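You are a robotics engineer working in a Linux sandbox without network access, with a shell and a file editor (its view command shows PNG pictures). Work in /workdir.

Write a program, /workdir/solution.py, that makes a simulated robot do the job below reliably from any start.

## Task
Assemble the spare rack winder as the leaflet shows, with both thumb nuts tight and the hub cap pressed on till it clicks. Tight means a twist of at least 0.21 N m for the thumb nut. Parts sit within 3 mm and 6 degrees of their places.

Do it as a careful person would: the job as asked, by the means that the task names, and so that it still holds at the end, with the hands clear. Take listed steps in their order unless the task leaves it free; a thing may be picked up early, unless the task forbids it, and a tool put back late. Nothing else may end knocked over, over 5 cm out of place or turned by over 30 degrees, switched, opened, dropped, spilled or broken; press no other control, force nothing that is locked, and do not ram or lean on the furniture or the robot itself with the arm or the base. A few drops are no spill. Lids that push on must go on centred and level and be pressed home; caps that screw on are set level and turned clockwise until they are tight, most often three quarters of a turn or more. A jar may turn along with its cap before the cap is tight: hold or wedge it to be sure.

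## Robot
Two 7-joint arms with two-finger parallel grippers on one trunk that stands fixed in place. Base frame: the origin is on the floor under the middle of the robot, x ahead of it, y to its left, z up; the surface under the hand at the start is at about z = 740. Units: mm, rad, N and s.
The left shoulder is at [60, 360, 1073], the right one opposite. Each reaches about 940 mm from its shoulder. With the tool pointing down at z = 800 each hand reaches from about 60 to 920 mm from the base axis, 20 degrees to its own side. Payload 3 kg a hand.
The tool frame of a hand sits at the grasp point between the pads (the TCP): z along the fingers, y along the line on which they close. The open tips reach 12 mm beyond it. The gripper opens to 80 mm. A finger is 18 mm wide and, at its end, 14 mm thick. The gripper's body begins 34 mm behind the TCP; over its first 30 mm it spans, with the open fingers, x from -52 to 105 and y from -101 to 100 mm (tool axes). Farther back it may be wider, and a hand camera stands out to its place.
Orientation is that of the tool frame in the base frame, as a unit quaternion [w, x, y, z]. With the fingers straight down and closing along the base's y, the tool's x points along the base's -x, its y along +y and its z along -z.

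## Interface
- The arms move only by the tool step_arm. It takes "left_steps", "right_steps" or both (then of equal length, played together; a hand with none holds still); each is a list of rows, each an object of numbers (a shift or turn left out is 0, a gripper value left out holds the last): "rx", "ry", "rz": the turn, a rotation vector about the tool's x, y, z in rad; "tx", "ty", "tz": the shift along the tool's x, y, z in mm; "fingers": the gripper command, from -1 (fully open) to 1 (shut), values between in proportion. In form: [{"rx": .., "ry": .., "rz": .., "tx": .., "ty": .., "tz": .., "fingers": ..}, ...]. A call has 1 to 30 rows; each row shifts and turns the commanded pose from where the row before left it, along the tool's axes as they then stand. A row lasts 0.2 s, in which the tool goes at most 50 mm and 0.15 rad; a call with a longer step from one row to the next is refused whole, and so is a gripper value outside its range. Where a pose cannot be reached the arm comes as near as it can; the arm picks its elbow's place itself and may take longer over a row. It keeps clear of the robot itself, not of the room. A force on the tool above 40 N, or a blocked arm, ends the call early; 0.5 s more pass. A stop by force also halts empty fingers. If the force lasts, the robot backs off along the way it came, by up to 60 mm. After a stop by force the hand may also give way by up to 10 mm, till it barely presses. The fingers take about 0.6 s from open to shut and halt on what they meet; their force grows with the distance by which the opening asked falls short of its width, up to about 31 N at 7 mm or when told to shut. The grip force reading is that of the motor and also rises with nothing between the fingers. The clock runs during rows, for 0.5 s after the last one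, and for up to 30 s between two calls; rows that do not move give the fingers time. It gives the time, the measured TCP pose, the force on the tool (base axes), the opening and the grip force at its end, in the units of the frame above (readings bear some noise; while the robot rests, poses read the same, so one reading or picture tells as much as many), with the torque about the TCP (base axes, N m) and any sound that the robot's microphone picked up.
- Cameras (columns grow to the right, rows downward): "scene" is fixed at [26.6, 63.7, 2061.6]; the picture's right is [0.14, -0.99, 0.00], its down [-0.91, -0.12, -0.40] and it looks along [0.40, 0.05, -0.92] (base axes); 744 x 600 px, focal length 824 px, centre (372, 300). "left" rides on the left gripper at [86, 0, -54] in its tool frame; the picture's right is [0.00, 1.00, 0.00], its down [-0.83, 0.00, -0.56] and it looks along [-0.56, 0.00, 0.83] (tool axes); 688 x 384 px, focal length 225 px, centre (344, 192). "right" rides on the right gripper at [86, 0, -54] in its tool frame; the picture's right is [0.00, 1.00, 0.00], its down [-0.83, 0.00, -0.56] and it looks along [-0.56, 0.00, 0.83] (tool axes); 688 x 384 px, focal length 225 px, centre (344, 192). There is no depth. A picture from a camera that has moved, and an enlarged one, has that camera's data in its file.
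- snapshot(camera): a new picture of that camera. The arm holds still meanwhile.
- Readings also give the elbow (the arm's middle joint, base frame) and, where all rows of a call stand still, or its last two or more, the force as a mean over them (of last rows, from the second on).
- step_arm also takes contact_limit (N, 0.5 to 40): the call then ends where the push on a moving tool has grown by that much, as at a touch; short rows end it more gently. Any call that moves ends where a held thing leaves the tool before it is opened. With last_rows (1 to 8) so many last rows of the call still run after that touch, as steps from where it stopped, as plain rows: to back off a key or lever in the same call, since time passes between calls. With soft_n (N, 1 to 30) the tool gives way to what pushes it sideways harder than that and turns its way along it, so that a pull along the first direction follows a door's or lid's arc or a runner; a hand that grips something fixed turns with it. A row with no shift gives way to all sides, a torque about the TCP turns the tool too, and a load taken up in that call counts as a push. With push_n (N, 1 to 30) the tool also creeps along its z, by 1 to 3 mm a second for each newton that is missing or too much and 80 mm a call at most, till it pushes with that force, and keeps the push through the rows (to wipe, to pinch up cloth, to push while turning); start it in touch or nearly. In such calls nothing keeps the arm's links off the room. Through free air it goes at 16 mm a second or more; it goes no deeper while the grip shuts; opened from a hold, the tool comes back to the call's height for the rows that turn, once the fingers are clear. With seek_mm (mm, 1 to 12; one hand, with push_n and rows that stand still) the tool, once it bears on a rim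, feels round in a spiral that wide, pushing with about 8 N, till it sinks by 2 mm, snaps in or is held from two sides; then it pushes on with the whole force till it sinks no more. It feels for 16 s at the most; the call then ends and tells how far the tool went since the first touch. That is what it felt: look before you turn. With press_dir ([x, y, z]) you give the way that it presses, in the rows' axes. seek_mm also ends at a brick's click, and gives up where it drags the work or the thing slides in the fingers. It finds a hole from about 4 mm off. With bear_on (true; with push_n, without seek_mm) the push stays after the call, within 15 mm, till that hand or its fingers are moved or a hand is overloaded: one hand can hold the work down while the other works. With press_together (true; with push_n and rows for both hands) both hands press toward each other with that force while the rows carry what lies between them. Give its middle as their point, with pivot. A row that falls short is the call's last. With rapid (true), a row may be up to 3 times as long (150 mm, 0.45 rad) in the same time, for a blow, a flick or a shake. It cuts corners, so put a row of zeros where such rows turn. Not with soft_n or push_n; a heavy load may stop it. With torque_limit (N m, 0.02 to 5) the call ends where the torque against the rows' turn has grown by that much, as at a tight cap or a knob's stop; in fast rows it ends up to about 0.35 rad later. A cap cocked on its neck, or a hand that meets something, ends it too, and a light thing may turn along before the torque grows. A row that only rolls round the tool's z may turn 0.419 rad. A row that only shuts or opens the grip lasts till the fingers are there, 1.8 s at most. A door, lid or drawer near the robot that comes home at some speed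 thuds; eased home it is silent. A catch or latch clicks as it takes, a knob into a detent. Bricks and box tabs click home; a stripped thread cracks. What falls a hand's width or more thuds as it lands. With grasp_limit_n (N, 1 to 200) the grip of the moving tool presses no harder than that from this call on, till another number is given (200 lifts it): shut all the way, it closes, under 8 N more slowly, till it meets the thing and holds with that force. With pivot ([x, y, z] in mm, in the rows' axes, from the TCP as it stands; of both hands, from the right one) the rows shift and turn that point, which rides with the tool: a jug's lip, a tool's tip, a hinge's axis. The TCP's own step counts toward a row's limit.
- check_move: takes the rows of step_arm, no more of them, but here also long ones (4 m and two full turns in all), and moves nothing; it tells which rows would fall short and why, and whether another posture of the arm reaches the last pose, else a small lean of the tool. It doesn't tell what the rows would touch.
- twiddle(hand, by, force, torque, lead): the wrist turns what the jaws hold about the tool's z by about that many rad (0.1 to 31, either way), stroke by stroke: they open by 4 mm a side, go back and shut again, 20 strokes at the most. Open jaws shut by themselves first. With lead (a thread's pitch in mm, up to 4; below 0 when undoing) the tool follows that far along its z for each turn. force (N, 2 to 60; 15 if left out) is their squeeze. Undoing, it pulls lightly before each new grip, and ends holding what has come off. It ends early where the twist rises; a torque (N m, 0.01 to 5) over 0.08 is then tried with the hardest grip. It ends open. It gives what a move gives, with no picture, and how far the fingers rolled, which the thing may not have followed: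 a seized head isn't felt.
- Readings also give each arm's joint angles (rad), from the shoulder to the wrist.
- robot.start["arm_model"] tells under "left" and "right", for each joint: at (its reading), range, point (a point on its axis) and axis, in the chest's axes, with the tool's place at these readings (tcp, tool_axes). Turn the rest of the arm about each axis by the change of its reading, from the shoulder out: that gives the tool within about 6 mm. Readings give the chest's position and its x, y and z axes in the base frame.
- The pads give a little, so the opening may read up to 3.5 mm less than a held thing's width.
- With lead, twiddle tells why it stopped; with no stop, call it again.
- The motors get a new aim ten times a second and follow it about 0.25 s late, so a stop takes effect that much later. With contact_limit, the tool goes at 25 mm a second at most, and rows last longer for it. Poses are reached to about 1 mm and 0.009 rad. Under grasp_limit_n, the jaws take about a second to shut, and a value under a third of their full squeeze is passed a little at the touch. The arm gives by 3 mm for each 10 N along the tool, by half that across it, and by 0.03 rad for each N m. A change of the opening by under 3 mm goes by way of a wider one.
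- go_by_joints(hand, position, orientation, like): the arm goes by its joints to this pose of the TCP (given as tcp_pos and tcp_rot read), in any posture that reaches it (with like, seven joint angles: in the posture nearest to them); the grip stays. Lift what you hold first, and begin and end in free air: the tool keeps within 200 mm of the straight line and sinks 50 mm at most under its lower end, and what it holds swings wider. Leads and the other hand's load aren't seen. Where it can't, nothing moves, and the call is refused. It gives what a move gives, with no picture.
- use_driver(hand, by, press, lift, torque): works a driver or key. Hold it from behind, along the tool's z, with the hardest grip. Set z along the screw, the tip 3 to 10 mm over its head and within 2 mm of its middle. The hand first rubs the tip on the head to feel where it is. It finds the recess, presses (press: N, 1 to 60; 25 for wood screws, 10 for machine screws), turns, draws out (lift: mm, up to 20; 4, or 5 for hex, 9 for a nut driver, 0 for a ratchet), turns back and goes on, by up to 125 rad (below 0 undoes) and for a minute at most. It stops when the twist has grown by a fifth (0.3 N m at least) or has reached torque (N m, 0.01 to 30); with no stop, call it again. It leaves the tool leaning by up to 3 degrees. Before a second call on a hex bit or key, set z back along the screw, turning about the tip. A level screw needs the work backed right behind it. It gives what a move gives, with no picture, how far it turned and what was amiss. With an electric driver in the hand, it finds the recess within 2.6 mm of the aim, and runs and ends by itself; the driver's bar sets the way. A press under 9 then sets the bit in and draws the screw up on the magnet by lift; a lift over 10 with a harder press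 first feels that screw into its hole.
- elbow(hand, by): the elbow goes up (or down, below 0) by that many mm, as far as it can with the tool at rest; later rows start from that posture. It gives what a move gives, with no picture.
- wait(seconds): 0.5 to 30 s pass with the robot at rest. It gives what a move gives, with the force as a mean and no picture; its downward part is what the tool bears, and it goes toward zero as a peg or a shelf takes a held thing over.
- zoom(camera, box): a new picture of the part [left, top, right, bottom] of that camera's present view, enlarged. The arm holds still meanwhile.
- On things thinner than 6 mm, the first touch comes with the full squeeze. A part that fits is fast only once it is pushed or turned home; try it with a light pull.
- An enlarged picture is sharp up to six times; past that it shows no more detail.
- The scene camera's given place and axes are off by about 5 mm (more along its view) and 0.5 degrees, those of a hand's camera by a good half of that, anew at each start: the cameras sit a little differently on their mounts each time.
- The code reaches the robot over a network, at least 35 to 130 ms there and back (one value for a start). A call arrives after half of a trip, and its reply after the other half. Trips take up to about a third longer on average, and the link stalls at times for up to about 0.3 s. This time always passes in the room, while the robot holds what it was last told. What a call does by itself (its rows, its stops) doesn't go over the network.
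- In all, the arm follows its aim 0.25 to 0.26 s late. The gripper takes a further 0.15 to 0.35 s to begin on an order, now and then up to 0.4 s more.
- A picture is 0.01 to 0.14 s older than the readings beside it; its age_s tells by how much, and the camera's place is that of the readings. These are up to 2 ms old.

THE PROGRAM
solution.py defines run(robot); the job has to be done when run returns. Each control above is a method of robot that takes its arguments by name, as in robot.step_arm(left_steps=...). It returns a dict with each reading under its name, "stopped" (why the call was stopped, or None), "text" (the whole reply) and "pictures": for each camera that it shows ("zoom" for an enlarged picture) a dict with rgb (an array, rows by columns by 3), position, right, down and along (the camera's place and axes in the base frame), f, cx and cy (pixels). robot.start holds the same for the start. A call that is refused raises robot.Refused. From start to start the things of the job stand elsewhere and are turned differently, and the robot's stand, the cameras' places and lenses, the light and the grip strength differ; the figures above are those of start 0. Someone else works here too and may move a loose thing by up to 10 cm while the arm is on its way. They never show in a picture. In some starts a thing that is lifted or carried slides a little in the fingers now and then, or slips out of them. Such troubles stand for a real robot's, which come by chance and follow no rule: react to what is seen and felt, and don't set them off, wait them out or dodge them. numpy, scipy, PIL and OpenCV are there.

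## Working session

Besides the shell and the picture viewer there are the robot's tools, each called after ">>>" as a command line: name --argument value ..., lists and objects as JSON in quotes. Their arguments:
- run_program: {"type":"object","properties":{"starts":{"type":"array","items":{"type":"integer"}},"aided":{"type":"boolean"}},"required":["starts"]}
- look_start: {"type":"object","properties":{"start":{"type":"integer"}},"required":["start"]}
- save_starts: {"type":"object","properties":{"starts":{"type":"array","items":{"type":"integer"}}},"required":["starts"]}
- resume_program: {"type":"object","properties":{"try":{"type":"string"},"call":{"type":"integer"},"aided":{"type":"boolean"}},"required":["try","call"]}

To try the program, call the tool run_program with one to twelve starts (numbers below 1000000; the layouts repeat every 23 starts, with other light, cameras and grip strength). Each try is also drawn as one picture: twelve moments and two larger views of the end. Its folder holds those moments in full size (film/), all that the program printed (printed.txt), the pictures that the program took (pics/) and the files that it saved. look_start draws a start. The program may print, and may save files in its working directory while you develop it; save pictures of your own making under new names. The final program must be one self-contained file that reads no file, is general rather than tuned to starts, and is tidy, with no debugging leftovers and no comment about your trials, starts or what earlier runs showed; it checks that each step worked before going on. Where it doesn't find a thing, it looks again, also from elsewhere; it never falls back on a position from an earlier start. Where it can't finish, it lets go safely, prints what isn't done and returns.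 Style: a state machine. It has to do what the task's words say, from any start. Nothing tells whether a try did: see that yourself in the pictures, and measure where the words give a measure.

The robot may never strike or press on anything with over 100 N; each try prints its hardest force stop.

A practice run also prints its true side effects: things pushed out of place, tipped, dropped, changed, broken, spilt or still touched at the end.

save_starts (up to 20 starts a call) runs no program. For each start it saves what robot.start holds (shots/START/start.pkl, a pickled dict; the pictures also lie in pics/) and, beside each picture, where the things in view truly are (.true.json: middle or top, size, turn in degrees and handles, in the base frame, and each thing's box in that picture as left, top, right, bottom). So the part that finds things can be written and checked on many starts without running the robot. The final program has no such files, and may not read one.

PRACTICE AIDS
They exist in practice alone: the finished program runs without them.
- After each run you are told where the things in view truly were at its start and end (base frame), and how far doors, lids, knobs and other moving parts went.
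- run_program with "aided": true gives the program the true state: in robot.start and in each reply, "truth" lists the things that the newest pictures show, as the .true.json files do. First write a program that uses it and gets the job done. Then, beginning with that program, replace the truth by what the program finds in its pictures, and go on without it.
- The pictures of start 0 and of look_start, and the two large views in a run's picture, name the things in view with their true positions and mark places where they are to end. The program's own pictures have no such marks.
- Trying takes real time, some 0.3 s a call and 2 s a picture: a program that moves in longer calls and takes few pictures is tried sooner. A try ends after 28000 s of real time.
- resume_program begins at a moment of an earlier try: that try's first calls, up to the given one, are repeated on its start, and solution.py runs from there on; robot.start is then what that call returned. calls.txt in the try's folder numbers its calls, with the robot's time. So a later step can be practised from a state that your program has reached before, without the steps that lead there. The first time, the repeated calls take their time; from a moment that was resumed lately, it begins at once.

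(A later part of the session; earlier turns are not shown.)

```bash
cd /workdir && cat src/e_kinds.py src/f_chart.py src/i_pose.py
```

```text
# --------------------------------------------------------------------------
# Recognition
# --------------------------------------------------------------------------

def resting(tilts, sides=(0,), step=30):
    """Rotations of a part that leans by the tilts toward some sides of its own, at all headings."""
    return [turn(EZ, yaw) @ turn(EY, tilt) @ turn(EZ, -side)
            for tilt in tilts for side in sides for yaw in np.arange(0, 360, step)]


class Kind:
    """A sort of part: its shape and colours, and groups of ways it may lie, likeliest first.

    A toothed part also has a plain shape, for pictures too coarse to show its teeth.
    It is sought within a span (mm) of where its colours show, and a likeness above `sure` ends the search.
    Stood on the bare bench, a part may stoop by some degrees toward its own x.
    """

    def __init__(self, name, shape, colours, rests=None, reversible=False, teeth=0, plain=None, span=10, stoop=0,
                 sure=0.85):
        self.name, self.shape, self.colours, self.sure = name, shape, colours, sure
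        self.round, self.reversible = rests is None, reversible
        self.teeth, self.plain, self.span, self.stoop = teeth, plain or shape, span, stoop
        overturned = [] if reversible else resting((120, 150)) + [turn(EY, 180)]
        self.rests = rests or [[np.eye(4)], resting((25, 55, 90)) + overturned]


METAL = (GREY, DARK)
K_PLATE = Kind("wall plate", PLATE, (STEEL, DARK), [resting([0], step=6)], span=30)
K_COVER = Kind("cover plate", COVER, METAL, [resting([0], step=6)], span=30)
K_CRANK = Kind("crank handle", CRANK, METAL, [resting([90], (90, -90), 10), resting([0, 16], step=10)],
               span=50, stoop=16, sure=0.75)
K_LARGE = Kind("large gear", LARGE_GEAR, (GOLD,), teeth=44,
               plain=Shape([rod(34.3, 0, 8), rod(12, 8, 18)], bore(4.3, 18)))
K_DRUM = Kind("wire drum", DRUM, METAL, reversible=True)
K_RATCHET = Kind("ratchet wheel", RATCHET, METAL, teeth=12, plain=Shape([rod(14.7, 0, 10), rod(7.9, 10, 26)], bore(4.4, 26)))
K_SLEEVE = Kind("spacer sleeve", SLEEVE, METAL, reversible=True)
K_SMALL = Kind("small gear", SMALL_GEAR, (GOLD,), reversible=True, teeth=14, plain=Shape([rod(12.2, 0, 20)], bore(4.4, 20)))
K_NUT = Kind("thumb nut", NUT, (GOLD,), sure=1.1)
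K_PAWL = Kind("pawl", PAWL, (RED,), [resting([0], step=20), resting([90], (80, -80, 180), 20) + resting([180, 150], step=20)])
K_CAP = Kind("hub cap", CAP, (BLUE, OTHER))
SEARCH_ORDER = [K_PLATE, K_COVER, K_LARGE, K_DRUM, K_PAWL, K_CAP, K_NUT, K_SMALL, K_RATCHET, K_SLEEVE, K_CRANK]


def colour_match(kind, where, views):
    """The share of the kind's colours inside its silhouette, less that in a band round it."""
    counts = np.zeros((2, 2))
    for view in views:
        label, mask = view.materials(), view.silhouette([(kind.plain, where)])
        x, y, w, h = cv2.boundingRect(mask)
        band = int(np.clip(4 * view.scale(where[:3, 3]), 4, 24))
        crop = np.s_[max(y - band, 0):y + h + band, max(x - band, 0):x + w + band]
        label, mask = label[crop], mask[crop]
        near, far = (cv2.dilate(mask, np.ones((2 * r + 1,) * 2)) for r in (band // 3, band))
        for row, part in zip(counts, (mask > 0, far > near)):
            row += np.isin(label[part], kind.colours).sum(), (label[part] != UNSEEN).sum()
    inside, around = counts[:, 0] / (counts[:, 1] + 20)
    return inside - around


class Thing:
    """A part at a pose. Its likeness is about 0.4 by chance and above 1 for a clear sighting."""

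    def __init__(self, kind, where, likeness=0.0, examined=False):
        self.kind, self.where, self.likeness, self.examined = kind, where, likeness, examined

    @property
    def centre(self):
        return apply(self.where, self.kind.shape.centre)

    @property
    def corners(self):
        return apply(self.where, self.kind.shape.corners)

    @property
    def body(self):
        return self.kind.plain, self.where


def judge(kind, where, views):
    return Thing(kind, where, agreement(kind.plain, where, views) + 0.5 * colour_match(kind, where, views))


def likeliest(things):
    return max(things, key=lambda thing: thing.likeness)


def search(kind, rotations, spot, views, span, count):
    """The few poses of the kind near a spot on the bench that best match the edges there."""
    step = 2.5 if span < 20 else 5
    across = np.arange(-span, span + 1, step)
    shifts = lattice(across, across, np.arange(TABLE, BOARD_TOP + 10, 1.8 * step) - spot[2])
    found = []
    for rotation in rotations:
        centre, lowest = apply(rotation, kind.shape.centre), apply(rotation, kind.shape.corners)[:, 2].min()
        start = shift(*(spot[:2] - centre[:2]), spot[2] - lowest) @ rotation
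        found.append(best_shift(kind.plain, start, views, shifts, 0.55 * step))
    return best_of(found, count)


def spots(kind, scan, taken):
    """Places where the kind's colours gather, densest first, and last those of anything else."""
    share = np.maximum(scan.share(kind.colours) ** 2, 0.25 * ~scan.bare) * ~taken * np.where(scan.fringe, 0.6, 1)
    size = np.ptp(kind.shape.corners, axis=0)
    blur = (0.2 * size[0] if size[0] > 150 else 0.3 * size[1]) / CELL
    density = cv2.GaussianBlur(share, (0, 0), blur)
    rows, columns = np.nonzero((density == ndimage.maximum_filter(density, int(3 * blur) | 1)) & (density > 0.15))
    found = []
    for k in np.argsort(-density[rows, columns]):
        spot = np.append(cell_middles(rows[k], columns[k]), scan.floor[rows[k], columns[k]])
        if all(np.linalg.norm(spot - other) > 1.3 * kind.span for other in found):
            found.append(spot)
    return found[:16]


def nearest_views(views, point, count):
    seeing = [view for view in views if view.shows(point + lattice((-12, 12), (-12, 12), [10]), 6).sum() >= 3]
    return sorted(seeing, key=lambda view: np.linalg.norm(view.eye - point))[:count]


def best_fit(kind, starts, views):
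    return likeliest(judge(kind, fit(kind.plain, start, views, (5, 4, 3, 2, 2, 1.5)), views) for start in starts)


def sightings(kind, rotations, scan, taken):
    """The best match of the kind at each of its spots. A long part is sought coarsely first."""
    for spot in spots(kind, scan, taken):
        views = nearest_views(scan.views, spot, 4)
        if len(views) >= 2:
            thing = best_fit(kind, search(kind, rotations, spot, views[:3], kind.span, 2 if kind.round else 4), views)
            if kind.span > 20 and 0.42 < thing.likeness < kind.sure:
                spot = np.append(thing.centre[:2], spot[2])
                thing = best_fit(kind, [thing.where] + search(kind, rotations, spot, views[:3], 12.5, 4), views)
            yield thing


def recognise(wanted, scan, taken, known):
    """Finds the wanted kinds (a list with repeats) outside the taken cells, first where they were known to lie."""
    wanted, found, doubtful = list(wanted), [], []

    def consider(thing, least):
        nonlocal taken
        if thing.likeness < least:
            doubtful.append(thing)
        elif thing.kind in wanted and not taken[cells(thing.centre)]:
            wanted.remove(thing.kind)
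            found.append(thing)
            taken = taken | footprint(*thing.body, 5)

    for thing in known:
        views = nearest_views(scan.views, thing.centre - 5 * EZ, 4)
        if len(views) >= 2:
            consider(best_fit(thing.kind, [thing.where], views), 0.7 if thing.examined else thing.kind.sure)
    for group in (0, 1):
        for kind in [kind for kind in SEARCH_ORDER if kind in wanted]:
            for thing in sightings(kind, kind.rests[group], scan, taken) if group < len(kind.rests) else ():
                consider(thing, kind.sure)
                if kind not in wanted:
                    break
    for thing in sorted(doubtful, key=lambda thing: -thing.likeness):
        consider(thing, 0.6)
    return found


def sharpen(kind, where, views, **limits):
    """Fits a nearly right pose closely, with the teeth in step where there are any."""
    if kind.teeth:
        spins = np.linspace(0, 360 / kind.teeth, 8, endpoint=False)
        where = max((where @ turn(EZ, a) for a in spins), key=lambda w: agreement(kind.shape, w, views, 2))
    return fit(kind.shape, where, views, (1.2, 1, 0.7, 0.5, 0.4), **limits)


def appraise(kind, where, views):
    """The thing with its likeness by the exact shape, for enlarged views."""
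    return Thing(kind, where, agreement(kind.shape, where, views, 1.5) + 0.5 * colour_match(kind, where, views))


def evidence(kind, where, views):
    """Likeness with a bonus for a pose that accounts for more edges."""
    length = sum(trace(kind.shape, where, view)[3].sum() for view in views)
    return appraise(kind, where, views).likeness + 0.3 * np.log(length + 1)


def refine(kind, starts, views):
    """The best close fit from the starts, tried again from round it lest it has caught on a shadow."""
    def best(poses):
        return max((sharpen(kind, where, views) for where in poses), key=lambda where: evidence(kind, where, views))

    where = best(starts)
    nudges = np.vstack([np.eye(6)[2:5], -np.eye(6)[2:5]]) * [0, 0, 3.5, 0.09, 0.09, 0]
    pivot = apply(where, kind.shape.centre)
    where = best([where] + [fit(kind.plain, moved(where, nudge, pivot), views, (2, 2, 1.5)) for nudge in nudges])
    return appraise(kind, where, views)


def examine(kind, guess, floor, views):
    """The likeliest pose of the kind where close views show something like the guess."""
    spot = np.append(guess.centre[:2], floor)
    starts = [guess.where] if guess.kind is kind else []
    for rotations in kind.rests:
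        starts += search(kind, rotations, spot, views, 7.5, min(5, len(rotations)))
    things = [judge(kind, fit(kind.plain, where, views, (4, 3, 3, 2, 2, 1.2)), views) for where in starts]
    things.sort(key=lambda thing: -thing.likeness)
    return refine(kind, [thing.where for thing in things[:5]], views)
# --------------------------------------------------------------------------
# What is in the hand's way
# --------------------------------------------------------------------------

def slab(outline, half_width, spacing):
    """Points round an outline in x and z that is drawn out to both sides along y."""
    outline = np.array(outline, float)
    rim = [point for a, b in zip(outline, np.roll(outline, -1, 0))
           for point in np.linspace(a, b, int(np.ceil(np.linalg.norm(b - a) / spacing)), endpoint=False)]
    across = np.linspace(-half_width, half_width, int(np.ceil(2 * half_width / spacing)) + 1)
    return np.array([(x, y, z) for x, z in rim for y in across])


FINGER_POINTS = slab([(0, 12), (14, 12), (15, -10), (27, -27), (27, -34), (12, -34), (8, -12), (0, -10)], 9, 5)
HAND_POINTS = np.vstack(
    [slab([(19, -34), (25, -42), (31, -55), (31, -100), (-31, -100), (-31, -55), (-25, -42), (-19, -34)], 101, 10.2),
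     slab([(-52, -36), (-28, -36), (-28, -80), (-52, -80)], 14, 10),
     slab([(88, -43), (105, -68), (85, -82), (35, -112), (28, -100), (68, -56)], 15, 10)]
    + [at_height(circle(52, count=18), z) for z in range(-100, -271, -17)])
WRIST_POINTS = 62 * unit(lattice((-2, -1, 0, 1, 2), (-2, -1, 0, 1, 2), [-1]))

# Margins in mm: beside and under the fingers, then beside and under the rest of the hand.
TIGHT, EASY, WIDE = (2, 1.5, 5, 4), (5, 2, 14, 10), (14, 15, 14, 15)


def finger_points(opening):
    one = FINGER_POINTS[:, [1, 0, 2]] + (0, opening / 2, 0)
    return np.vstack([one, one * (1, -1, 1)])


def carried(tools, points):
    """Where points of the tool frame are for each of some tool poses."""
    return points @ tools[..., :3, :3].swapaxes(-1, -2) + tools[..., None, :3, 3]


def raised(tools, heights):
    out = np.array(tools)
    out[..., 2, 3] += heights
    return out


def stamp(heights, solid, where):
    """Raises the map to the upper surface of a solid."""
    rows, columns = cells(apply(where, solid.corners))
    patch = np.s_[rows.min():rows.max() + 1, columns.min():columns.max() + 1]
    normals = solid.planes[:, :3] @ where[:3, :3].T
    slope = np.where(np.abs(normals[:, 2]) < 1e-6, 1e-6, normals[:, 2])
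    outside = cell_middles(*np.mgrid[patch]) @ normals[:, :2].T + solid.planes[:, 3] - normals @ where[:3, 3]
    levels = -outside / slope
    top, bottom = levels[..., slope > 0].min(-1), levels[..., slope < 0].max(-1)
    heights[patch] = np.where(top >= bottom, np.maximum(heights[patch], top), heights[patch])


class Chart:
    """The height of everything on the bench. From a pose that clears it, the way straight up is free."""

    def __init__(self, ground, bodies):
        self.heights = ground.copy()
        for shape, where in bodies:
            for solid in shape.solids:
                stamp(self.heights, solid, where)
        self.grown = {margin: cv2.dilate(self.heights, disc(margin)) for margin in (2, 5, 14)}

    def overlap(self, points, margin):
        return (self.grown[margin][cells(points)] - points[..., 2]).max(-1)

    def under_fingers(self, tools, fingers, margins):
        return self.overlap(carried(tools, fingers), margins[0]) + margins[1]

    def under_hand(self, arm, tools, margins):
        hand = np.concatenate([carried(tools, HAND_POINTS), arm.wrist(tools)[..., None, :] + WRIST_POINTS], -2)
        return self.overlap(hand, margins[2]) + margins[3]

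    def lift(self, arm, tools, fingers, margins):
        """How far each tool pose must rise to keep the margins; `fingers` are points of the tool frame."""
        return np.maximum(self.under_fingers(tools, fingers, margins), self.under_hand(arm, tools, margins))

    def crowding(self, arm, tools, fingers):
        """A cost for tool poses that leave less room than is easy."""
        return np.clip(self.lift(arm, tools, fingers, EASY), 0, 15)

    def hides(self, point, radius, eyes):
        """For each eye, by how much things outside the radius stand above its line of sight to the point."""
        lines = point + np.linspace(0.05, 0.7, 50)[:, None] * (eyes - point)[:, None]
        beyond = np.linalg.norm((lines - point)[..., :2], axis=-1) > radius
        return np.maximum((self.grown[2][cells(lines)] - lines[..., 2]) * beyond, 0).max(1)


class Bench:
    """What is known of the bench: unnamed things as heights, the loose parts, and the winder so far."""

    def __init__(self):
        self.ground = np.full(MAP_SIZE, TABLE + 110, np.float32)
        self.floor = self.bare = self.plate = None
        self.loose = []
        self.mounted = {}  # step: the part's pose on the wall plate

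    def winder(self, without=()):
        parts = [(step.kind.plain, self.plate @ where) for step, where in self.mounted.items() if step not in without]
        return [] if self.plate is None else [(PLATE, self.plate)] + parts

    def bodies(self, without=()):
        return self.winder(without) + [thing.body for thing in self.loose if thing not in without]

    def chart(self, without=(), more=()):
        """The chart without some things or steps, and with more bodies."""
        return Chart(self.ground, self.bodies(without) + list(more))

    def neighbours(self, point, radius):
        """The loose things near a point, nearest first."""
        distances = {thing: np.linalg.norm((thing.centre - point)[:2]) for thing in self.loose}
        return sorted((thing for thing in self.loose if distances[thing] < radius), key=distances.get)

    def adopt(self, scan):
        """Takes the scan's heights, but for where the known bodies account for them."""
        self.ground, self.floor, self.bare = scan.heights.copy(), scan.floor, scan.bare
        for shape, where in self.bodies():
            self.clear(shape, where, 25 if shape is PLATE else 10)

    def clear(self, shape, where, margin):
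        patch = footprint(shape, where, margin)
        self.ground[patch] = self.floor[patch]

    def free_spots(self, arms):
        """Places that both arms reach, with level bench all round and far from its edge, best first."""
        top = ndimage.binary_fill_holes(self.bare)
        level = cv2.morphologyEx(self.floor, cv2.MORPH_GRADIENT, disc(2)) == 0
        free = top & level & (self.chart().heights <= self.floor + 1)
        rows, columns = (index[::10, ::10].ravel() for index in np.indices(MAP_SIZE))
        room, inland = (CELL * ndimage.distance_transform_edt(np.pad(mask, 1))[rows + 1, columns + 1] for mask in (free, top))
        spots = np.column_stack([cell_middles(rows, columns), self.floor[rows, columns]])
        hands = np.array([hand_down(spot + 20 * EZ) for spot in spots])
        stretch = np.max([arm.stretch(hands) for arm in arms], 0)
        cost = np.maximum(stretch - 620, 0) + 3 * np.maximum(75 - room, 0) + np.maximum(150 - inland, 0) + 0.05 * stretch
        cost[room < 35] = np.inf
        return [spots[k] for k in np.argsort(cost)[:12:4] if cost[k] < np.inf]
# --------------------------------------------------------------------------
# Following known things by sight
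# --------------------------------------------------------------------------

def lying_flat(where):
    return shift(*where[:2, 3], TABLE) @ turn(EZ, heading(where[:3, 0]))


def straightened(thing, slack):
    """The thing, set exactly on end if it is seen so within some degrees."""
    axis = thing.where[:3, 2]
    end = EZ * np.sign(axis[2])
    where = about(thing.centre, swing(axis, end)) @ thing.where if angle_between(axis, end) < slack else thing.where
    return Thing(thing.kind, where, thing.likeness, examined=True)


def follow_plate(where, views, span=5):
    """The wall plate's pose, sought within a span (mm) of where it was, and how well the views agree."""
    across = np.linspace(-span, span, 2 * int(span ** 0.65) + 1)
    blur = (across[1] - across[0]) / 2
    starts = [best_shift(PLATE, where @ turn(EZ, a), views, lattice(across, across, [0]), blur)
              for a in np.arange(-(span // 12), span // 12 + 1) * 4]
    starts = [where] + best_of(starts, 3)
    fits = [fit(PLATE, start, views, (2 * blur, 2, 2, 1.5, 1, 0.7, 0.5), FLAT) for start in starts]
    return max(((agreement(PLATE, where, views), where) for where in fits), key=by_cost)[::-1]


def is_hidden(shape, where, view):
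    """Whether too few of the shape's edges can show in a view to fix its place."""
    _, _, normals, weights = trace(shape, where, view)
    return np.linalg.eigvalsh(normals.T @ (normals * weights[:, None]))[0] < 5


def follow_loose(thing, view):
    """A thing on the bench as one more view shows it."""
    freedom = FLAT[:, :2] if thing.kind.round else FLAT
    where = fit(thing.kind.plain, thing.where, [view], (3, 2.5, 2, 1.5, 1), freedom)
    return judge(thing.kind, where, [view])


def follow_held(kind, grasp, view):
    """The held part. It may have slid between the pads, turned about their line or rolled about its own."""
    hold, views = grasp.hold, [view]
    guess, closing = view.tool @ grasp.held, view.tool[:3, 1]
    across = unit(np.cross(closing, apply(guess, hold.point) - view.eye))
    deeper, slides = np.cross(across, closing), np.arange(-12, 12.5, 0.75)[:, None] * across

    def own_axis(where):
        return (where @ hold.frame)[:3, 2]

    def settled(start):
        axes = np.column_stack([closing, own_axis(start), np.cross(closing, own_axis(start))])
        limits = dict(freedom=block_diag(view.tool[:3, :3], axes), pivot=apply(start, hold.point),
                      doubt=np.array([4, 0.5, 4, 0.1, 0.05, 0.015]))
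        return sharpen(kind, fit(kind.plain, start, views, (2, 1.5, 1.5, 1), **limits), views, **limits)

    def merit(where):
        slid = np.linalg.norm(apply(where, hold.point) - apply(guess, hold.point))
        turned = angle_between(where[:3, 2], guess[:3, 2]) if kind.round else 2.5 * turn_between(where, guess)
        return agreement(kind.shape, where, views, 1.5) - 0.003 * slid - 0.001 * turned

    where, passes = guess, [(kind.plain, closing, 32), (kind.shape, closing, 20)]
    if kind in (K_PAWL, K_CRANK):
        passes.insert(0, (kind.plain, own_axis(guess), 88))
    for shape, axis, most in passes:
        tries = [pose(depth * deeper) @ about(apply(where, hold.point), turn(axis, angle)) @ where
                 for depth in range(-8, 9, 4) for angle in range(-most, most + 1, 4)]
        starts = best_of([best_shift(shape, start, views, slides, 0.5) for start in tries], 6)
        where = max(map(settled, [where] + starts), key=merit)
    return appraise(kind, where, views)


def follow_mounted(step, plate, views):
    """The step's part at whatever height and spin it has on its post."""
    kind, place = step.kind, plate @ step.place
    spins = np.arange(0, 360, 5) if kind in (K_PAWL, K_CRANK) else [0]
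    rises = np.arange(0, step.gates[0] - step.seat, 1.0)[:, None] * EZ
    starts = [best_shift(kind.plain, place @ turn(EZ, a), views, rises, 1.5 if len(spins) > 1 else 0.7) for a in spins]
    starts = [place] + best_of(starts, 3)
    limits = dict(doubt=np.array([0.05, 0.05, 5, 0.002, 0.002, 0.2]))
    fits = [sharpen(kind, fit(kind.plain, start, views, (2.5, 2, 1.5), pivot=start[:3, 3], **limits), views,
                    pivot=start[:3, 3], **limits) for start in starts]
    return likeliest(appraise(kind, raised(where, max(place[2, 3] - 1 - where[2, 3], 0)), views) for where in fits)
```

```bash
cd /workdir && cat src/g_arm.py
```

```text
# --------------------------------------------------------------------------
# The arms
# --------------------------------------------------------------------------

class Trouble(Exception):
    """Something did not go as planned."""


class Stuck(Trouble):
    """An arm did not get where it was sent."""


class Link:
    """The robot, with its latest readings."""

    def __init__(self, robot):
        self.robot, self.now = robot, robot.start

    def call(self, control, **arguments):
        try:
            reply = getattr(self.robot, control)(**arguments)
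        except self.robot.Refused as refusal:
            raise Trouble(f"{control} was refused: {refusal}") from refusal
        if "left_tcp_pos" in reply:
            self.now = reply
        return reply


PAUSE = {"tx": 0.0}
FULLY_OPEN = 80.0


def fingers_row(opening):
    return {"fingers": float(np.clip(1 - 2 * opening / FULLY_OPEN, -1, 1))}


def rows_through(poses, stride, sweep=0.14):
    """Rows of at most stride (mm) and sweep (rad) through the poses; a repeated pose makes a pause."""
    rows = []
    for here, there in zip(poses, poses[1:]):
        way, spin = (there - here)[:3, 3], to_rotvec(inverse(here) @ there)
        count = int(np.ceil(max(1, np.linalg.norm(way) / stride, np.linalg.norm(spin) / sweep)))
        for k in range(count):
            step = way @ here[:3, :3] @ from_rotvec(spin * k / count)
            rows.append(dict(zip(("tx", "ty", "tz", "rx", "ry", "rz"), (np.r_[step, spin] / count).tolist())))
    return rows


def dot(a, b):
    return (a * b).sum(-1)


def tilt_of(axes):
    return np.degrees(np.arccos(np.clip(axes[..., 2], -1, 1)))


class Arm:
    """One arm and its camera. `load` has the points of what it carries, in the tool frame."""

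    def __init__(self, link, name):
        self.link, self.name = link, name
        self.side = 1 if name == "left" else -1
        self.shoulder = np.array([60.0, 360 * self.side, 1073])
        self.rest = hand_down((380, 520 * self.side, 1020))
        self.posture = self.read("joint angles").tolist()
        self.camera = Camera(link, name, self.tool)
        self.load = np.zeros((0, 3))

    def read(self, reading):
        return np.array(self.link.now[f"{self.name}_{reading}"], float)

    @property
    def tool(self):
        return pose(self.read("tcp_pos"), Rotation.from_quat(np.roll(self.read("tcp_rot"), -1)).as_matrix())

    @property
    def opening(self):
        return float(self.read("opening"))

    # Reach, for any array of tool poses

    def wrist_offset(self, tools):
        """The point on the tool's axis beside the wrist, and the direction from there to the wrist."""
        z = tools[..., :3, 2]
        root = tools[..., :3, 3] - 215 * z
        back = unit((self.shoulder - root) * (1, 1, 0))
        return root, back - (z - EZ) * (dot(z, back) / (1 - z[..., 2] + 1e-9))[..., None]

    def wrist(self, tools):
        root, back = self.wrist_offset(tools)
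        return root + 88 * back

    def stretch(self, tools):
        return np.linalg.norm(self.wrist(tools) - self.shoulder, axis=-1)

    def twist(self, tools):
        """About how far the last joint is from the middle of its range."""
        back = self.wrist_offset(tools)[1]
        return wrap(np.degrees(np.arctan2(dot(back, tools[..., :3, 1]), dot(back, tools[..., :3, 0]))) + 45 * self.side)

    def strain(self, tools):
        """A cost for awkward poses, infinite for those out of reach."""
        stretch, twist, tilt = self.stretch(tools), np.abs(self.twist(tools)), tilt_of(-tools[..., :3, 2])
        cost = 0.4 * np.maximum(np.abs(stretch - 510) - 160, 0) + 0.25 * np.maximum(twist - 100, 0) + 0.15 * tilt
        return np.where((stretch > 708) | (stretch < 220) | (twist > 150) | (tilt > 65), np.inf, cost)

    def can_follow(self, poses):
        """Asks the robot whether it can go through the poses from where it is."""
        keep = np.unique(np.linspace(0, len(poses) - 1, 30).round().astype(int))
        rows = rows_through([self.tool] + [poses[k] for k in keep], np.inf, np.inf)
        try:
            return "every row is in reach" in self.link.call("check_move", **{f"{self.name}_steps": rows})
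        except Trouble:
            return False

    # Paths

    def blend(self, start, goal, stride, sweep):
        """Poses on a straight line between two poses that keep the last joint within its range."""
        twists = self.twist(np.array([start, goal]))
        spin = np.abs(twists[1] - twists[0]) + 2 * angle_between(start[:3, 2], goal[:3, 2])
        count = int(max(np.linalg.norm((goal - start)[:3, 3]) / stride, np.radians(spin) / sweep)) + 2
        poses = []
        for between, twist in zip(np.linspace(start, goal, count), np.linspace(*twists, count)):
            tilted = pose(between[:3, 3]) @ swing(-EZ, unit(between[:3, 2])) @ hand_down((0, 0, 0))
            poses.append(tilted @ turn(EZ, self.twist(tilted) - twist))
        return np.array(poses)

    def outline(self, *openings):
        return np.vstack([self.load] + [finger_points(opening) for opening in openings])

    def above(self, tool, chart, opening, least=0.0):
        """The pose straight over a tool pose from which the hand and its load may travel."""
        return raised(tool, max(least, chart.lift(self, tool, self.outline(opening), WIDE)))

    def route(self, start, goal, chart, opening):
        """The poses of a level way high over everything between two poses."""
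        points = self.outline(self.opening, (self.opening + opening) / 2, opening)
        fine = self.blend(start, goal, 20, 0.1)
        low = TABLE + 70 - carried(fine, points)[..., 2].min(-1)
        cruise = (fine[:, 2, 3] + np.maximum(chart.lift(self, fine, points, WIDE), low)).max()
        poses = self.blend(start, goal, 40, 0.125)
        poses[:, 2, 3] = np.linspace(max(start[2, 3], cruise), max(goal[2, 3], cruise), len(poses))
        return list(poses)

    # Motion

    def play(self, rows, **options):
        """Runs rows and tells whether a limit among the options ended them early."""
        for first in range(0, len(rows), 30):
            reply = self.link.call("step_arm", **{f"{self.name}_steps": rows[first:first + 30]}, **options)
            if reply["stopped"]:
                if not options:
                    raise Trouble(f"the {self.name} arm was stopped: {reply['stopped']}")
                return True
        return False

    def go(self, goal, stride=20, **options):
        return self.play(rows_through([self.tool, goal], stride) + [PAUSE], **options)

    def rise(self, height):
        if height > 1:
            self.go(raised(self.tool, height), stride=15)

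    def lower(self, depth, limit):
        """Goes straight down, and tells whether a touch of that many newtons stopped it."""
        return depth > 0.5 and self.go(raised(self.tool, -depth), stride=5, contact_limit=limit)

    def travel(self, goal, chart, opening=None):
        """Goes up, across and down to a pose, setting the fingers on the way if an opening is given."""
        start = self.tool
        way = self.route(start, goal, chart, self.opening if opening is None else opening)
        rows = rows_through([start, way[0]], 25) + [PAUSE] if way[0][2, 3] > start[2, 3] + 1 else []
        across = rows_through(way, 48, 0.145)
        if opening is not None:
            across[0].update(fingers_row(opening))
        down = [PAUSE] + rows_through([way[-1], goal], 25) if way[-1][2, 3] > goal[2, 3] + 1 else []
        self.play(rows + across + down + [PAUSE] * 2)
        if self.is_off(goal):
            self.go(goal)
        if self.is_off(goal):
            raise Stuck(f"the {self.name} arm fell short")

    def is_off(self, goal):
        return np.linalg.norm((goal - self.tool)[:3, 3]) > 8 or turn_between(goal, self.tool) > 4

    def settle(self, goal):
        """Closes in on a near pose. The arm answers to whole millimetres and half degrees."""
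        for _ in range(4):
            tool = self.tool
            error, askew = (goal - tool)[:3, 3], turn_between(goal, tool) > 0.6
            error[np.abs(error) < (0.62, 0.62, 1.2)] = 0
            if not (askew or error.any()):
                return
            self.go(pose(tool[:3, 3] + error.round(), (goal if askew else tool)[:3, :3]))
        if self.is_off(goal):
            raise Stuck(f"the {self.name} arm fell short")

    def grip(self, opening):
        self.play([fingers_row(opening)])

    def seek(self):
        """Feels round for the post with the held part bearing on its tip."""
        down = -EZ @ self.tool[:3, :3]
        self.play([PAUSE] * 3, push_n=6, seek_mm=4, press_dir=down.round(4).tolist())

    def park(self, chart):
        if self.is_off(self.rest):
            self.travel(self.rest, chart, FULLY_OPEN)

    def unwind(self):
        """Returns by the joints to the resting pose, in the posture that the arm began with."""
        self.rise(980 - self.tool[2, 3])
        quaternion = np.roll(Rotation.from_matrix(self.rest[:3, :3]).as_quat(), 1)
        self.link.call("go_by_joints", hand=self.name, position=self.rest[:3, 3].tolist(),
                       orientation=quaternion.tolist(), like=self.posture)

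    # Sight

    def bodies(self):
        return hand_parts(self.tool, self.opening)

    def snapshot(self, others=()):
        return self.camera.snapshot(self.tool, self.bodies() + list(others))

    def look(self, shape, where, margin, others=()):
        return self.camera.zoom(self.tool, shape, where, margin, self.bodies() + list(others))

    def viewpoint(self, point, radius, chart, slant, earlier=(), apart=35):
        """The best pose to see a point from, at about a slant and at an angle apart from the earlier views."""
        tools = []
        for yaw, pitch, lean in itertools.product(range(0, 360, 15), (0, -15), (15, 25, 35, 45, 52)):
            hand = hand_down((0, 0, 0), yaw, pitch)
            eye = point + 170 * (EZ - np.tan(np.radians(lean)) * turn(EZ, yaw)[:3, 0])
            tools.append(pose(eye - apply(hand, self.camera.mount[:3, 3])) @ hand)
        lift = np.maximum(chart.lift(self, np.array(tools), self.outline(FULLY_OPEN), WIDE), 0)
        tools = raised(tools, lift)
        eyes = (tools @ self.camera.mount)[:, :3, 3]
        lines = unit(eyes - point)
        cost = self.strain(tools) + 0.2 * lift + 0.5 * np.abs(tilt_of(lines) - slant)
        cost += chart.hides(point, radius, eyes) + 0.04 * np.abs(self.twist(tools) - self.twist(self.tool))
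        for view in earlier:
            cost += 2 * np.maximum(apart - np.degrees(np.arccos(np.minimum(lines @ unit(view.eye - point), 1))), 0)
        if cost.min() == np.inf:
            raise Trouble(f"the {self.name} arm finds no place to look from")
        return tools[cost.argmin()]
```

```bash
cd /workdir && cat src/h_plan.py
```

```text
# --------------------------------------------------------------------------
# The leaflet, and the planning of grasps
# --------------------------------------------------------------------------

class Step:
    """A part goes over a post to a height on the wall plate, turned to a spin where that matters.

    Its gates are the heights of the tips that its bores must pass on the way down.
    """

    def __init__(self, kind, post, seat, spin=None, gates=None):
        self.kind, self.post, self.spin = kind, post, spin
        x, y, _, tip = POSTS.get(post, (0, 0, 0, 0))
        self.place, self.gates = shift(x, y, seat) @ turn(EZ, spin or 0), gates or [tip]
        self.seat = seat

    def __str__(self):
        return f"{self.kind.name} on the {self.post}"

    def offset(self, plate, where):
        """How far to the side of its place a part is."""
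        return np.linalg.norm((where - plate @ self.place)[:2, 3])

    def preference(self, plate, thing):
        """Of two alike parts, the one on the side of the post is taken."""
        return apply(inverse(plate), thing.centre)[0] * self.place[0, 3]

    def bodies(self, plate):
        """What the step adds to the winder."""
        return [(self.kind.plain, plate @ self.place)]


class Errand:
    """A part that is in the way, or soon will be out of reach, is only moved to a free spot of the bench."""

    def __init__(self, thing):
        self.kind, self.origin = thing.kind, thing.centre

    def __str__(self):
        return f"{self.kind.name} to a free spot"

    def offset(self, plate, where):
        return np.inf

    def preference(self, plate, thing):
        return -np.linalg.norm(thing.centre - self.origin)

    def bodies(self, plate):
        return []


PAWL_STEP, CRANK_STEP = Step(K_PAWL, "pin", 8, spin=160), Step(K_CRANK, "shaft", 63.3, spin=40)
CAP_STEP = Step(K_CAP, "shaft", 94)
# A step that comes up a second time is checked again: later work may have turned the part.
AGENDA = [Step(K_RATCHET, "shaft", 8), PAWL_STEP, Step(K_DRUM, "axle", 8), Step(K_DRUM, "axle", 22),
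          Step(K_LARGE, "axle", 36), Step(K_SMALL, "shaft", 34),
          Step(K_SLEEVE, "left stud", 8), Step(K_SLEEVE, "right stud", 8), PAWL_STEP,
          Step(K_COVER, "sleeves", 55.3, spin=0, gates=[104, 76.5]),
          Step(K_NUT, "left stud", 63.3), Step(K_NUT, "right stud", 63.3), CRANK_STEP, CAP_STEP, CRANK_STEP, PAWL_STEP]
THREAD_START = 71.0


class Hold:
    """A way to hold a part: across a width, on a stretch (span) of the z axis of a frame on the part.

    The point `at` on that line lies `depth` beyond the TCP. The fingers must stay off the solids to `avoid`.
    A square hold closes along the frame's y, any other from all round. A firm one bears a push on the bore.
    """

    def __init__(self, width, span, at, depth, avoid=(), frame=np.eye(4), square=False, most_lean=180, firm=True,
                 cost=0):
        self.width, self.span, self.at, self.depth, self.avoid = width, span, at, depth, avoid
        self.frame, self.square, self.most_lean, self.firm, self.cost = frame, square, most_lean, firm, cost
        self.point = apply(frame, at * EZ)


HOLDS = {
    K_RATCHET: [Hold(15.8, (10, 26), 19, 5, avoid=[0]), Hold(30, (0, 10), 6, 8, cost=40)],
    K_PAWL: [Hold(13.9, (0, 20), 14, 8, avoid=[1]),
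             Hold(19.8, (-3, 20), 2, 8, frame=shift(z=10) @ turn(EY, 90) @ turn(EZ, 90), square=True, cost=60)],
    K_DRUM: [Hold(54, (0, 14), 7, 7)],
    K_LARGE: [Hold(24, (8, 18), 14.5, 7.5, avoid=[0]), Hold(70, (0, 8), 5, 9, cost=50)],
    K_SMALL: [Hold(24.5, (0, 20), 12, 6)],
    K_SLEEVE: [Hold(17.8, (0, 47), 38, 5)],
    K_COVER: [Hold(44, (0, 8), 4, 6, frame=shift(x), square=True, most_lean=31, cost=abs(x) / 5) for x in (0, -10, 10)],
    K_NUT: [Hold(27, (5, 15), 10.5, 7)],
    K_CRANK: [Hold(20, (0, 30), 24, 7, square=True, most_lean=19),
              Hold(18, (36, 68), 52, 4, avoid=[1], frame=shift(80), firm=False, cost=25),
              Hold(20, (0, 30), 12, 4, avoid=[1], cost=35),
              Hold(8, (20, 66), 43, 7, avoid=[0, 2], frame=shift(z=26) @ turn(EY, 90) @ turn(EZ, 90), square=True, cost=20)],
    K_CAP: [Hold(20.8, (0, 13), 7.5, 8)],
}
RELEASE_GAP = 5

# `held` is the part's pose in the tool frame.
Grasp = namedtuple("Grasp", "cost arm tool opening hold lean held")
# Where the tool lets go, and the step that this serves, or None on the bench.
Placing = namedtuple("Placing", "cost tool step spin")


def turns(axis, angles):
    return np.array([turn(axis, angle) for angle in angles])


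def approaches(frame, hold):
    """Tool poses from above for a hold on the z of a frame, with their leans from that axis and their slides."""
    spins = (0, 180) if hold.square else heading(frame[2]) + np.arange(0, 360, 15)
    leans = [lean for lean in range(-174, 181, 6) if abs(lean) <= hold.most_lean]
    slides = (0, 2) if frame[2, 2] > 0.98 else (-9, -4, 0, 2, 4, 6, 8, 10)
    tools = (frame @ np.array([shift(z=hold.at + slide) for slide in slides])[:, None, None] @ turns(EZ, spins)[:, None]
             @ turns(EY, 180 + np.array(leans)) @ shift(z=-hold.depth)).reshape(-1, 4, 4)
    keep = (tilt_of(-tools[:, :3, 2]) < 52) & (np.abs(tools[:, 2, 1]) < 0.3)
    slides, _, leans = lattice(slides, spins, leans)[keep].T
    return tools[keep], leans, slides


def purchase(hold, tools):
    """The length of the hold's line that lies well within the pads, for tool poses in the hold's frame."""
    line = np.arange(hold.span[0] + 0.25, hold.span[1], 0.5)[:, None] * EZ
    x, _, z = np.moveaxis((line - tools[:, None, :3, 3]) @ tools[:, :3, :3], -1, 0)
    return 0.5 * ((np.abs(x) < 7.8) & (z > -9) & (z < 10.8)).sum(-1)


def fouls(kind, where, hold, tool, opening):
    """Whether the fingers would meet another portion of the part, coming down or closing."""
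    coming = [apply(raised(tool, height), finger_points(opening)) for height in (0, 7, 14)]
    points = apply(inverse(where), np.vstack(coming + [apply(tool, finger_points(hold.width))]))
    solids = [kind.plain.solids[k] for k in hold.avoid]
    return any((points @ solid.planes[:, :3].T + solid.planes[:, 3]).max(1).min() < 1.2 for solid in solids)


def grasps(arms, thing, chart, around, shunned=()):
    """The grasps on a thing, cheapest first; `around` is the chart without it.

    Shunned are (arm, tool pose) pairs that went wrong.
    """
    kind, found = thing.kind, []
    flips = [np.eye(4)] + [about(kind.shape.centre, turn(EX, 180))] * kind.reversible
    for arm, flip, hold, gap in itertools.product(arms, flips, HOLDS[kind], (8, 4.5)):
        where, opening = thing.where @ flip, min(hold.width + 2 * gap, FULLY_OPEN)
        if kind.reversible and where[2, 2] < -0.5:
            continue
        frame, fingers = where @ hold.frame, finger_points(opening)
        tools, leans, slides = approaches(frame, hold)
        keep = arm.strain(tools) < np.inf
        tools, leans, slides = tools[keep], leans[keep], slides[keep]
        lift = np.maximum(np.maximum(around.under_fingers(tools, fingers, TIGHT), chart.under_hand(arm, tools, TIGHT)), 0)
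        tools = raised(tools, lift)
        length = purchase(hold, inverse(frame) @ tools)
        cost = (hold.cost + 4 * (8 - gap) + 0.5 * np.abs(leans) * (not hold.square or frame[2, 2] > 0.5)
                + 0.7 * np.abs(slides) + lift + 4 * np.maximum(9 - length, 0) + 50 * np.abs(tools[:, 2, 1])
                + arm.strain(tools) + around.crowding(arm, tools, fingers))
        for k in np.flatnonzero((length >= 4) & (cost < np.inf)):
            if not (hold.avoid and fouls(kind, where, hold, tools[k], opening)):
                failures = sum(other is arm and turn_between(tool, tools[k]) < 25 for other, tool in shunned)
                found.append(Grasp(cost[k] + 50 * failures, arm, tools[k], opening, hold, leans[k], inverse(tools[k]) @ where))
    return sorted(found, key=by_cost)


def by_cost(option):
    return option[0]


def hardship(arms, thing, bench, without=(), more=()):
    """The cost of the cheapest grasp on a thing, were some things gone and more bodies there."""
    chart, around = (bench.chart(without, list(more) + own) for own in ([thing.body], []))
    return min((grasp.cost for grasp in grasps(arms, thing, chart, around)), default=np.inf)


def is_under(thing, bodies):
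    """Whether the thing would catch on one of the bodies when lifted."""
    points = apply(thing.where, thing.kind.plain.sample)
    return np.mean(Chart(np.zeros(MAP_SIZE, np.float32), bodies).heights[cells(points)] > points[:, 2] + 3) > 0.02


def release_opening(hold):
    return min(hold.width + 2 * RELEASE_GAP, FULLY_OPEN)


def mountings(grasp, step, plate, chart):
    """Ways to put the grasped part on its post. It is let go as low as the hand can come."""
    arm, kind, fingers = grasp.arm, step.kind, finger_points(release_opening(grasp.hold))
    if isinstance(step, Errand) or not grasp.hold.firm or kind is K_CAP and abs(grasp.lean) > 19:
        return []
    spins = np.arange(-165, 181, 15) if kind.round or kind is K_CRANK else np.zeros(1)
    tools = plate @ step.place @ turns(EZ, spins) @ inverse(grasp.held)
    strain = np.maximum(arm.strain(tools), arm.strain(raised(tools, step.gates[0] + 25 - step.seat)))
    spins, tools, strain = (values[strain < np.inf] for values in (spins, tools, strain))
    least = {K_NUT: THREAD_START - 1.5 - step.seat}.get(kind, 0)
    most = {K_NUT: least + 2, K_CAP: 0}.get(kind, step.gates[-1] - 8 - step.seat)
    lift = np.maximum(chart.lift(arm, tools, fingers, TIGHT), least)
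    easy = np.clip(chart.lift(arm, tools, fingers, EASY), lift, np.minimum(lift + 8, most))
    tools = raised(tools, easy)
    cost = strain + 0.25 * easy + 2 * chart.crowding(arm, tools, fingers)
    cost += 0.03 * np.abs(arm.twist(tools) - arm.twist(grasp.tool))
    if kind is K_CRANK:
        cost += 0.1 * np.abs(spins) + 25 * (spins != 0)
    return [Placing(cost[k], tools[k], step, spins[k]) for k in np.flatnonzero(lift <= most)]


def set_downs(grasp, kind, spots, chart):
    """Ways to put the grasped part on free spots of the bench: upright if it can be, else on its side."""
    arm, fingers, found = grasp.arm, finger_points(release_opening(grasp.hold)), []
    rolls = turns(EY, (0, -kind.stoop, kind.stoop) if kind.stoop else [0])
    hands = np.array([turn(EZ, yaw + 90) @ roll @ hand_down((0, 0, 0), -90, pitch)
                      for yaw in range(0, 360, 30) for roll in rolls for pitch in range(-60, 61, 6)])
    parts = hands @ grasp.held
    tilt, askew = tilt_of(parts[:, :3, 2]), tilt_of((parts @ turn(EY, -kind.stoop))[:, :3, 2])
    if kind.reversible:
        askew = np.minimum(askew, 180 - askew)
    unrest = np.minimum(2 * askew, 90 + np.abs(tilt - 90) + 200 * np.abs(hands[:, 2, 1]))
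    foot = carried(parts, kind.shape.centre[None])[:, 0]
    foot[:, 2] = carried(parts, kind.shape.corners)[..., 2].min(-1)
    for spot in spots:
        tools = hands.copy()
        tools[:, :3, 3] = spot - foot
        blocked = chart.overlap(carried(tools @ grasp.held, kind.shape.sample), 14) > 1
        lift = np.maximum(chart.lift(arm, tools, fingers, TIGHT), 0) + 100 * blocked
        tools = raised(tools, lift)
        cost = unrest + 5 * lift + arm.strain(tools) + chart.crowding(arm, tools, fingers)
        cost += 0.03 * np.abs(arm.twist(tools) - arm.twist(grasp.tool))
        found += [Placing(cost[k], tools[k], None, 0) for k in np.flatnonzero((cost < np.inf) & (lift < 15))]
    return found


def distinct(options, sector):
    """The cheapest grasp for each arm, hold, lean and sector of the last joint."""
    groups = {}
    for grasp in options:
        groups.setdefault((grasp.arm, grasp.hold, grasp.lean, (grasp.arm.twist(grasp.tool) + 180) // sector), grasp)
    return list(groups.values())


def plans(options, step, bench, arms):
    """(cost, grasp, placing), cheapest first: straight onto the post, or to the bench for a better grasp."""
    chart, detour = bench.chart(), 80
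    found = sorted(((grasp.cost + placing.cost, grasp, placing)
                    for grasp in distinct(options, 60 if step.kind.round else 10)[:400]
                    for placing in mountings(grasp, step, bench.plate, chart)), key=by_cost)
    while found and found[0][0] < options[0].cost + detour:
        yield found.pop(0)
    spots = bench.free_spots(arms)[:1]
    found += [(grasp.cost + placing.cost + detour, grasp, placing) for grasp in distinct(options, 120)[:60]
              for placing in sorted(set_downs(grasp, step.kind, spots, chart), key=by_cost)[:4]]
    yield from sorted(found, key=by_cost)


# The shut fingers come down at `tool` and then go along `way`; the thing is met after a `gap`.
Nudge = namedtuple("Nudge", "cost arm tool way gap")


def leeway(thing, direction, around):
    """How far, up to 70 mm, a thing can slide before it runs into something."""
    lengths = np.arange(0, 71, 5)
    points = apply(thing.where, thing.kind.plain.sample) + lengths[:, None, None] * direction
    buried = np.clip(around.heights[cells(points)] - points[..., 2] - 2, 0, 20).mean(1)
    return lengths[np.maximum.accumulate(buried) < buried[0] + 0.4][-1]


def pushes(arm, thing, direction, length, chart, around):
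    """The best way for an arm to push a thing in a direction, as a list of one or none."""
    hands = np.array([swing(EZ, turn(EZ, side)[:3, :3] @ turn(EY, lean)[:3, 2]) @ hand_down((0, 0, 0), yaw)
                      for lean in (0, 16, 28, 40) for side in range(0, 360, 30 if lean else 360)
                      for yaw in range(0, 360, 30)])
    hands = hands[arm.strain(pose(thing.centre) @ hands) < np.inf]
    fingers, found = finger_points(0), []
    tips = carried(hands, fingers)
    lowest = tips[..., 2].min(1)
    points = apply(thing.where, thing.kind.plain.points) - thing.centre
    points = points[np.abs(points @ np.cross(EZ, direction)) < 14]
    for height in np.arange(points[:, 2].min() + 3, points[:, 2].max() - 2.5, 4)[:6] if len(hands) else ():
        rear = (points[points[:, 2] > height - 1] @ direction).min()
        front = np.where(tips[..., 2] - lowest[:, None] <= points[:, 2].max() - height, tips @ direction, -np.inf).max(1)
        tools = hands.copy()
        tools[:, :3, 3] = thing.centre + (rear - front - 4)[:, None] * direction + (height - lowest)[:, None] * EZ
        cost = arm.strain(tools) + 0.5 * (height - points[:, 2].min()) + 30 * np.abs(tools[:, 2, 1])
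        cost[chart.under_hand(arm, tools, TIGHT) > 0] = np.inf
        for gone in np.linspace(0, length + 4, 6):
            tools, cost = tools[cost < np.inf], cost[cost < np.inf]
            along = pose(gone * direction) @ tools
            cost += np.where(around.lift(arm, along, fingers, TIGHT) > 0, np.inf, 0.1 * arm.strain(along))
        found += [Nudge(c, arm, tool, (length + 4) * direction, 4) for c, tool in zip(cost, tools) if c < np.inf]
    return sorted(found, key=by_cost)[:1]


def nudges(arms, thing, bench, tried):
    """Ways to push a thing to where it is easier to take, cheapest first; `tried` are earlier directions."""
    chart, around, found = bench.chart(), bench.chart(without=[thing]), []
    aim = (bench.free_spots(arms) + [bench.plate[:3, 3] - 150 * EX])[0]
    for direction in turns(EZ, range(0, 360, 30))[:, :3, 0]:
        room = leeway(thing, direction, around)
        for length in (room, room / 2):
            options = [n for arm in arms if length >= 15 for n in pushes(arm, thing, direction, length, chart, around)]
            if options:
                there = Thing(thing.kind, pose(length * direction) @ thing.where)
                cost = min(hardship(arms, there, bench, without=[thing]), 200)
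                cost += 0.4 * np.linalg.norm(there.centre - aim) + 30 * sum(way @ direction > 0.8 for way in tried)
                found += [nudge._replace(cost=nudge.cost + cost) for nudge in options]
                break
    return sorted(found, key=by_cost)
```

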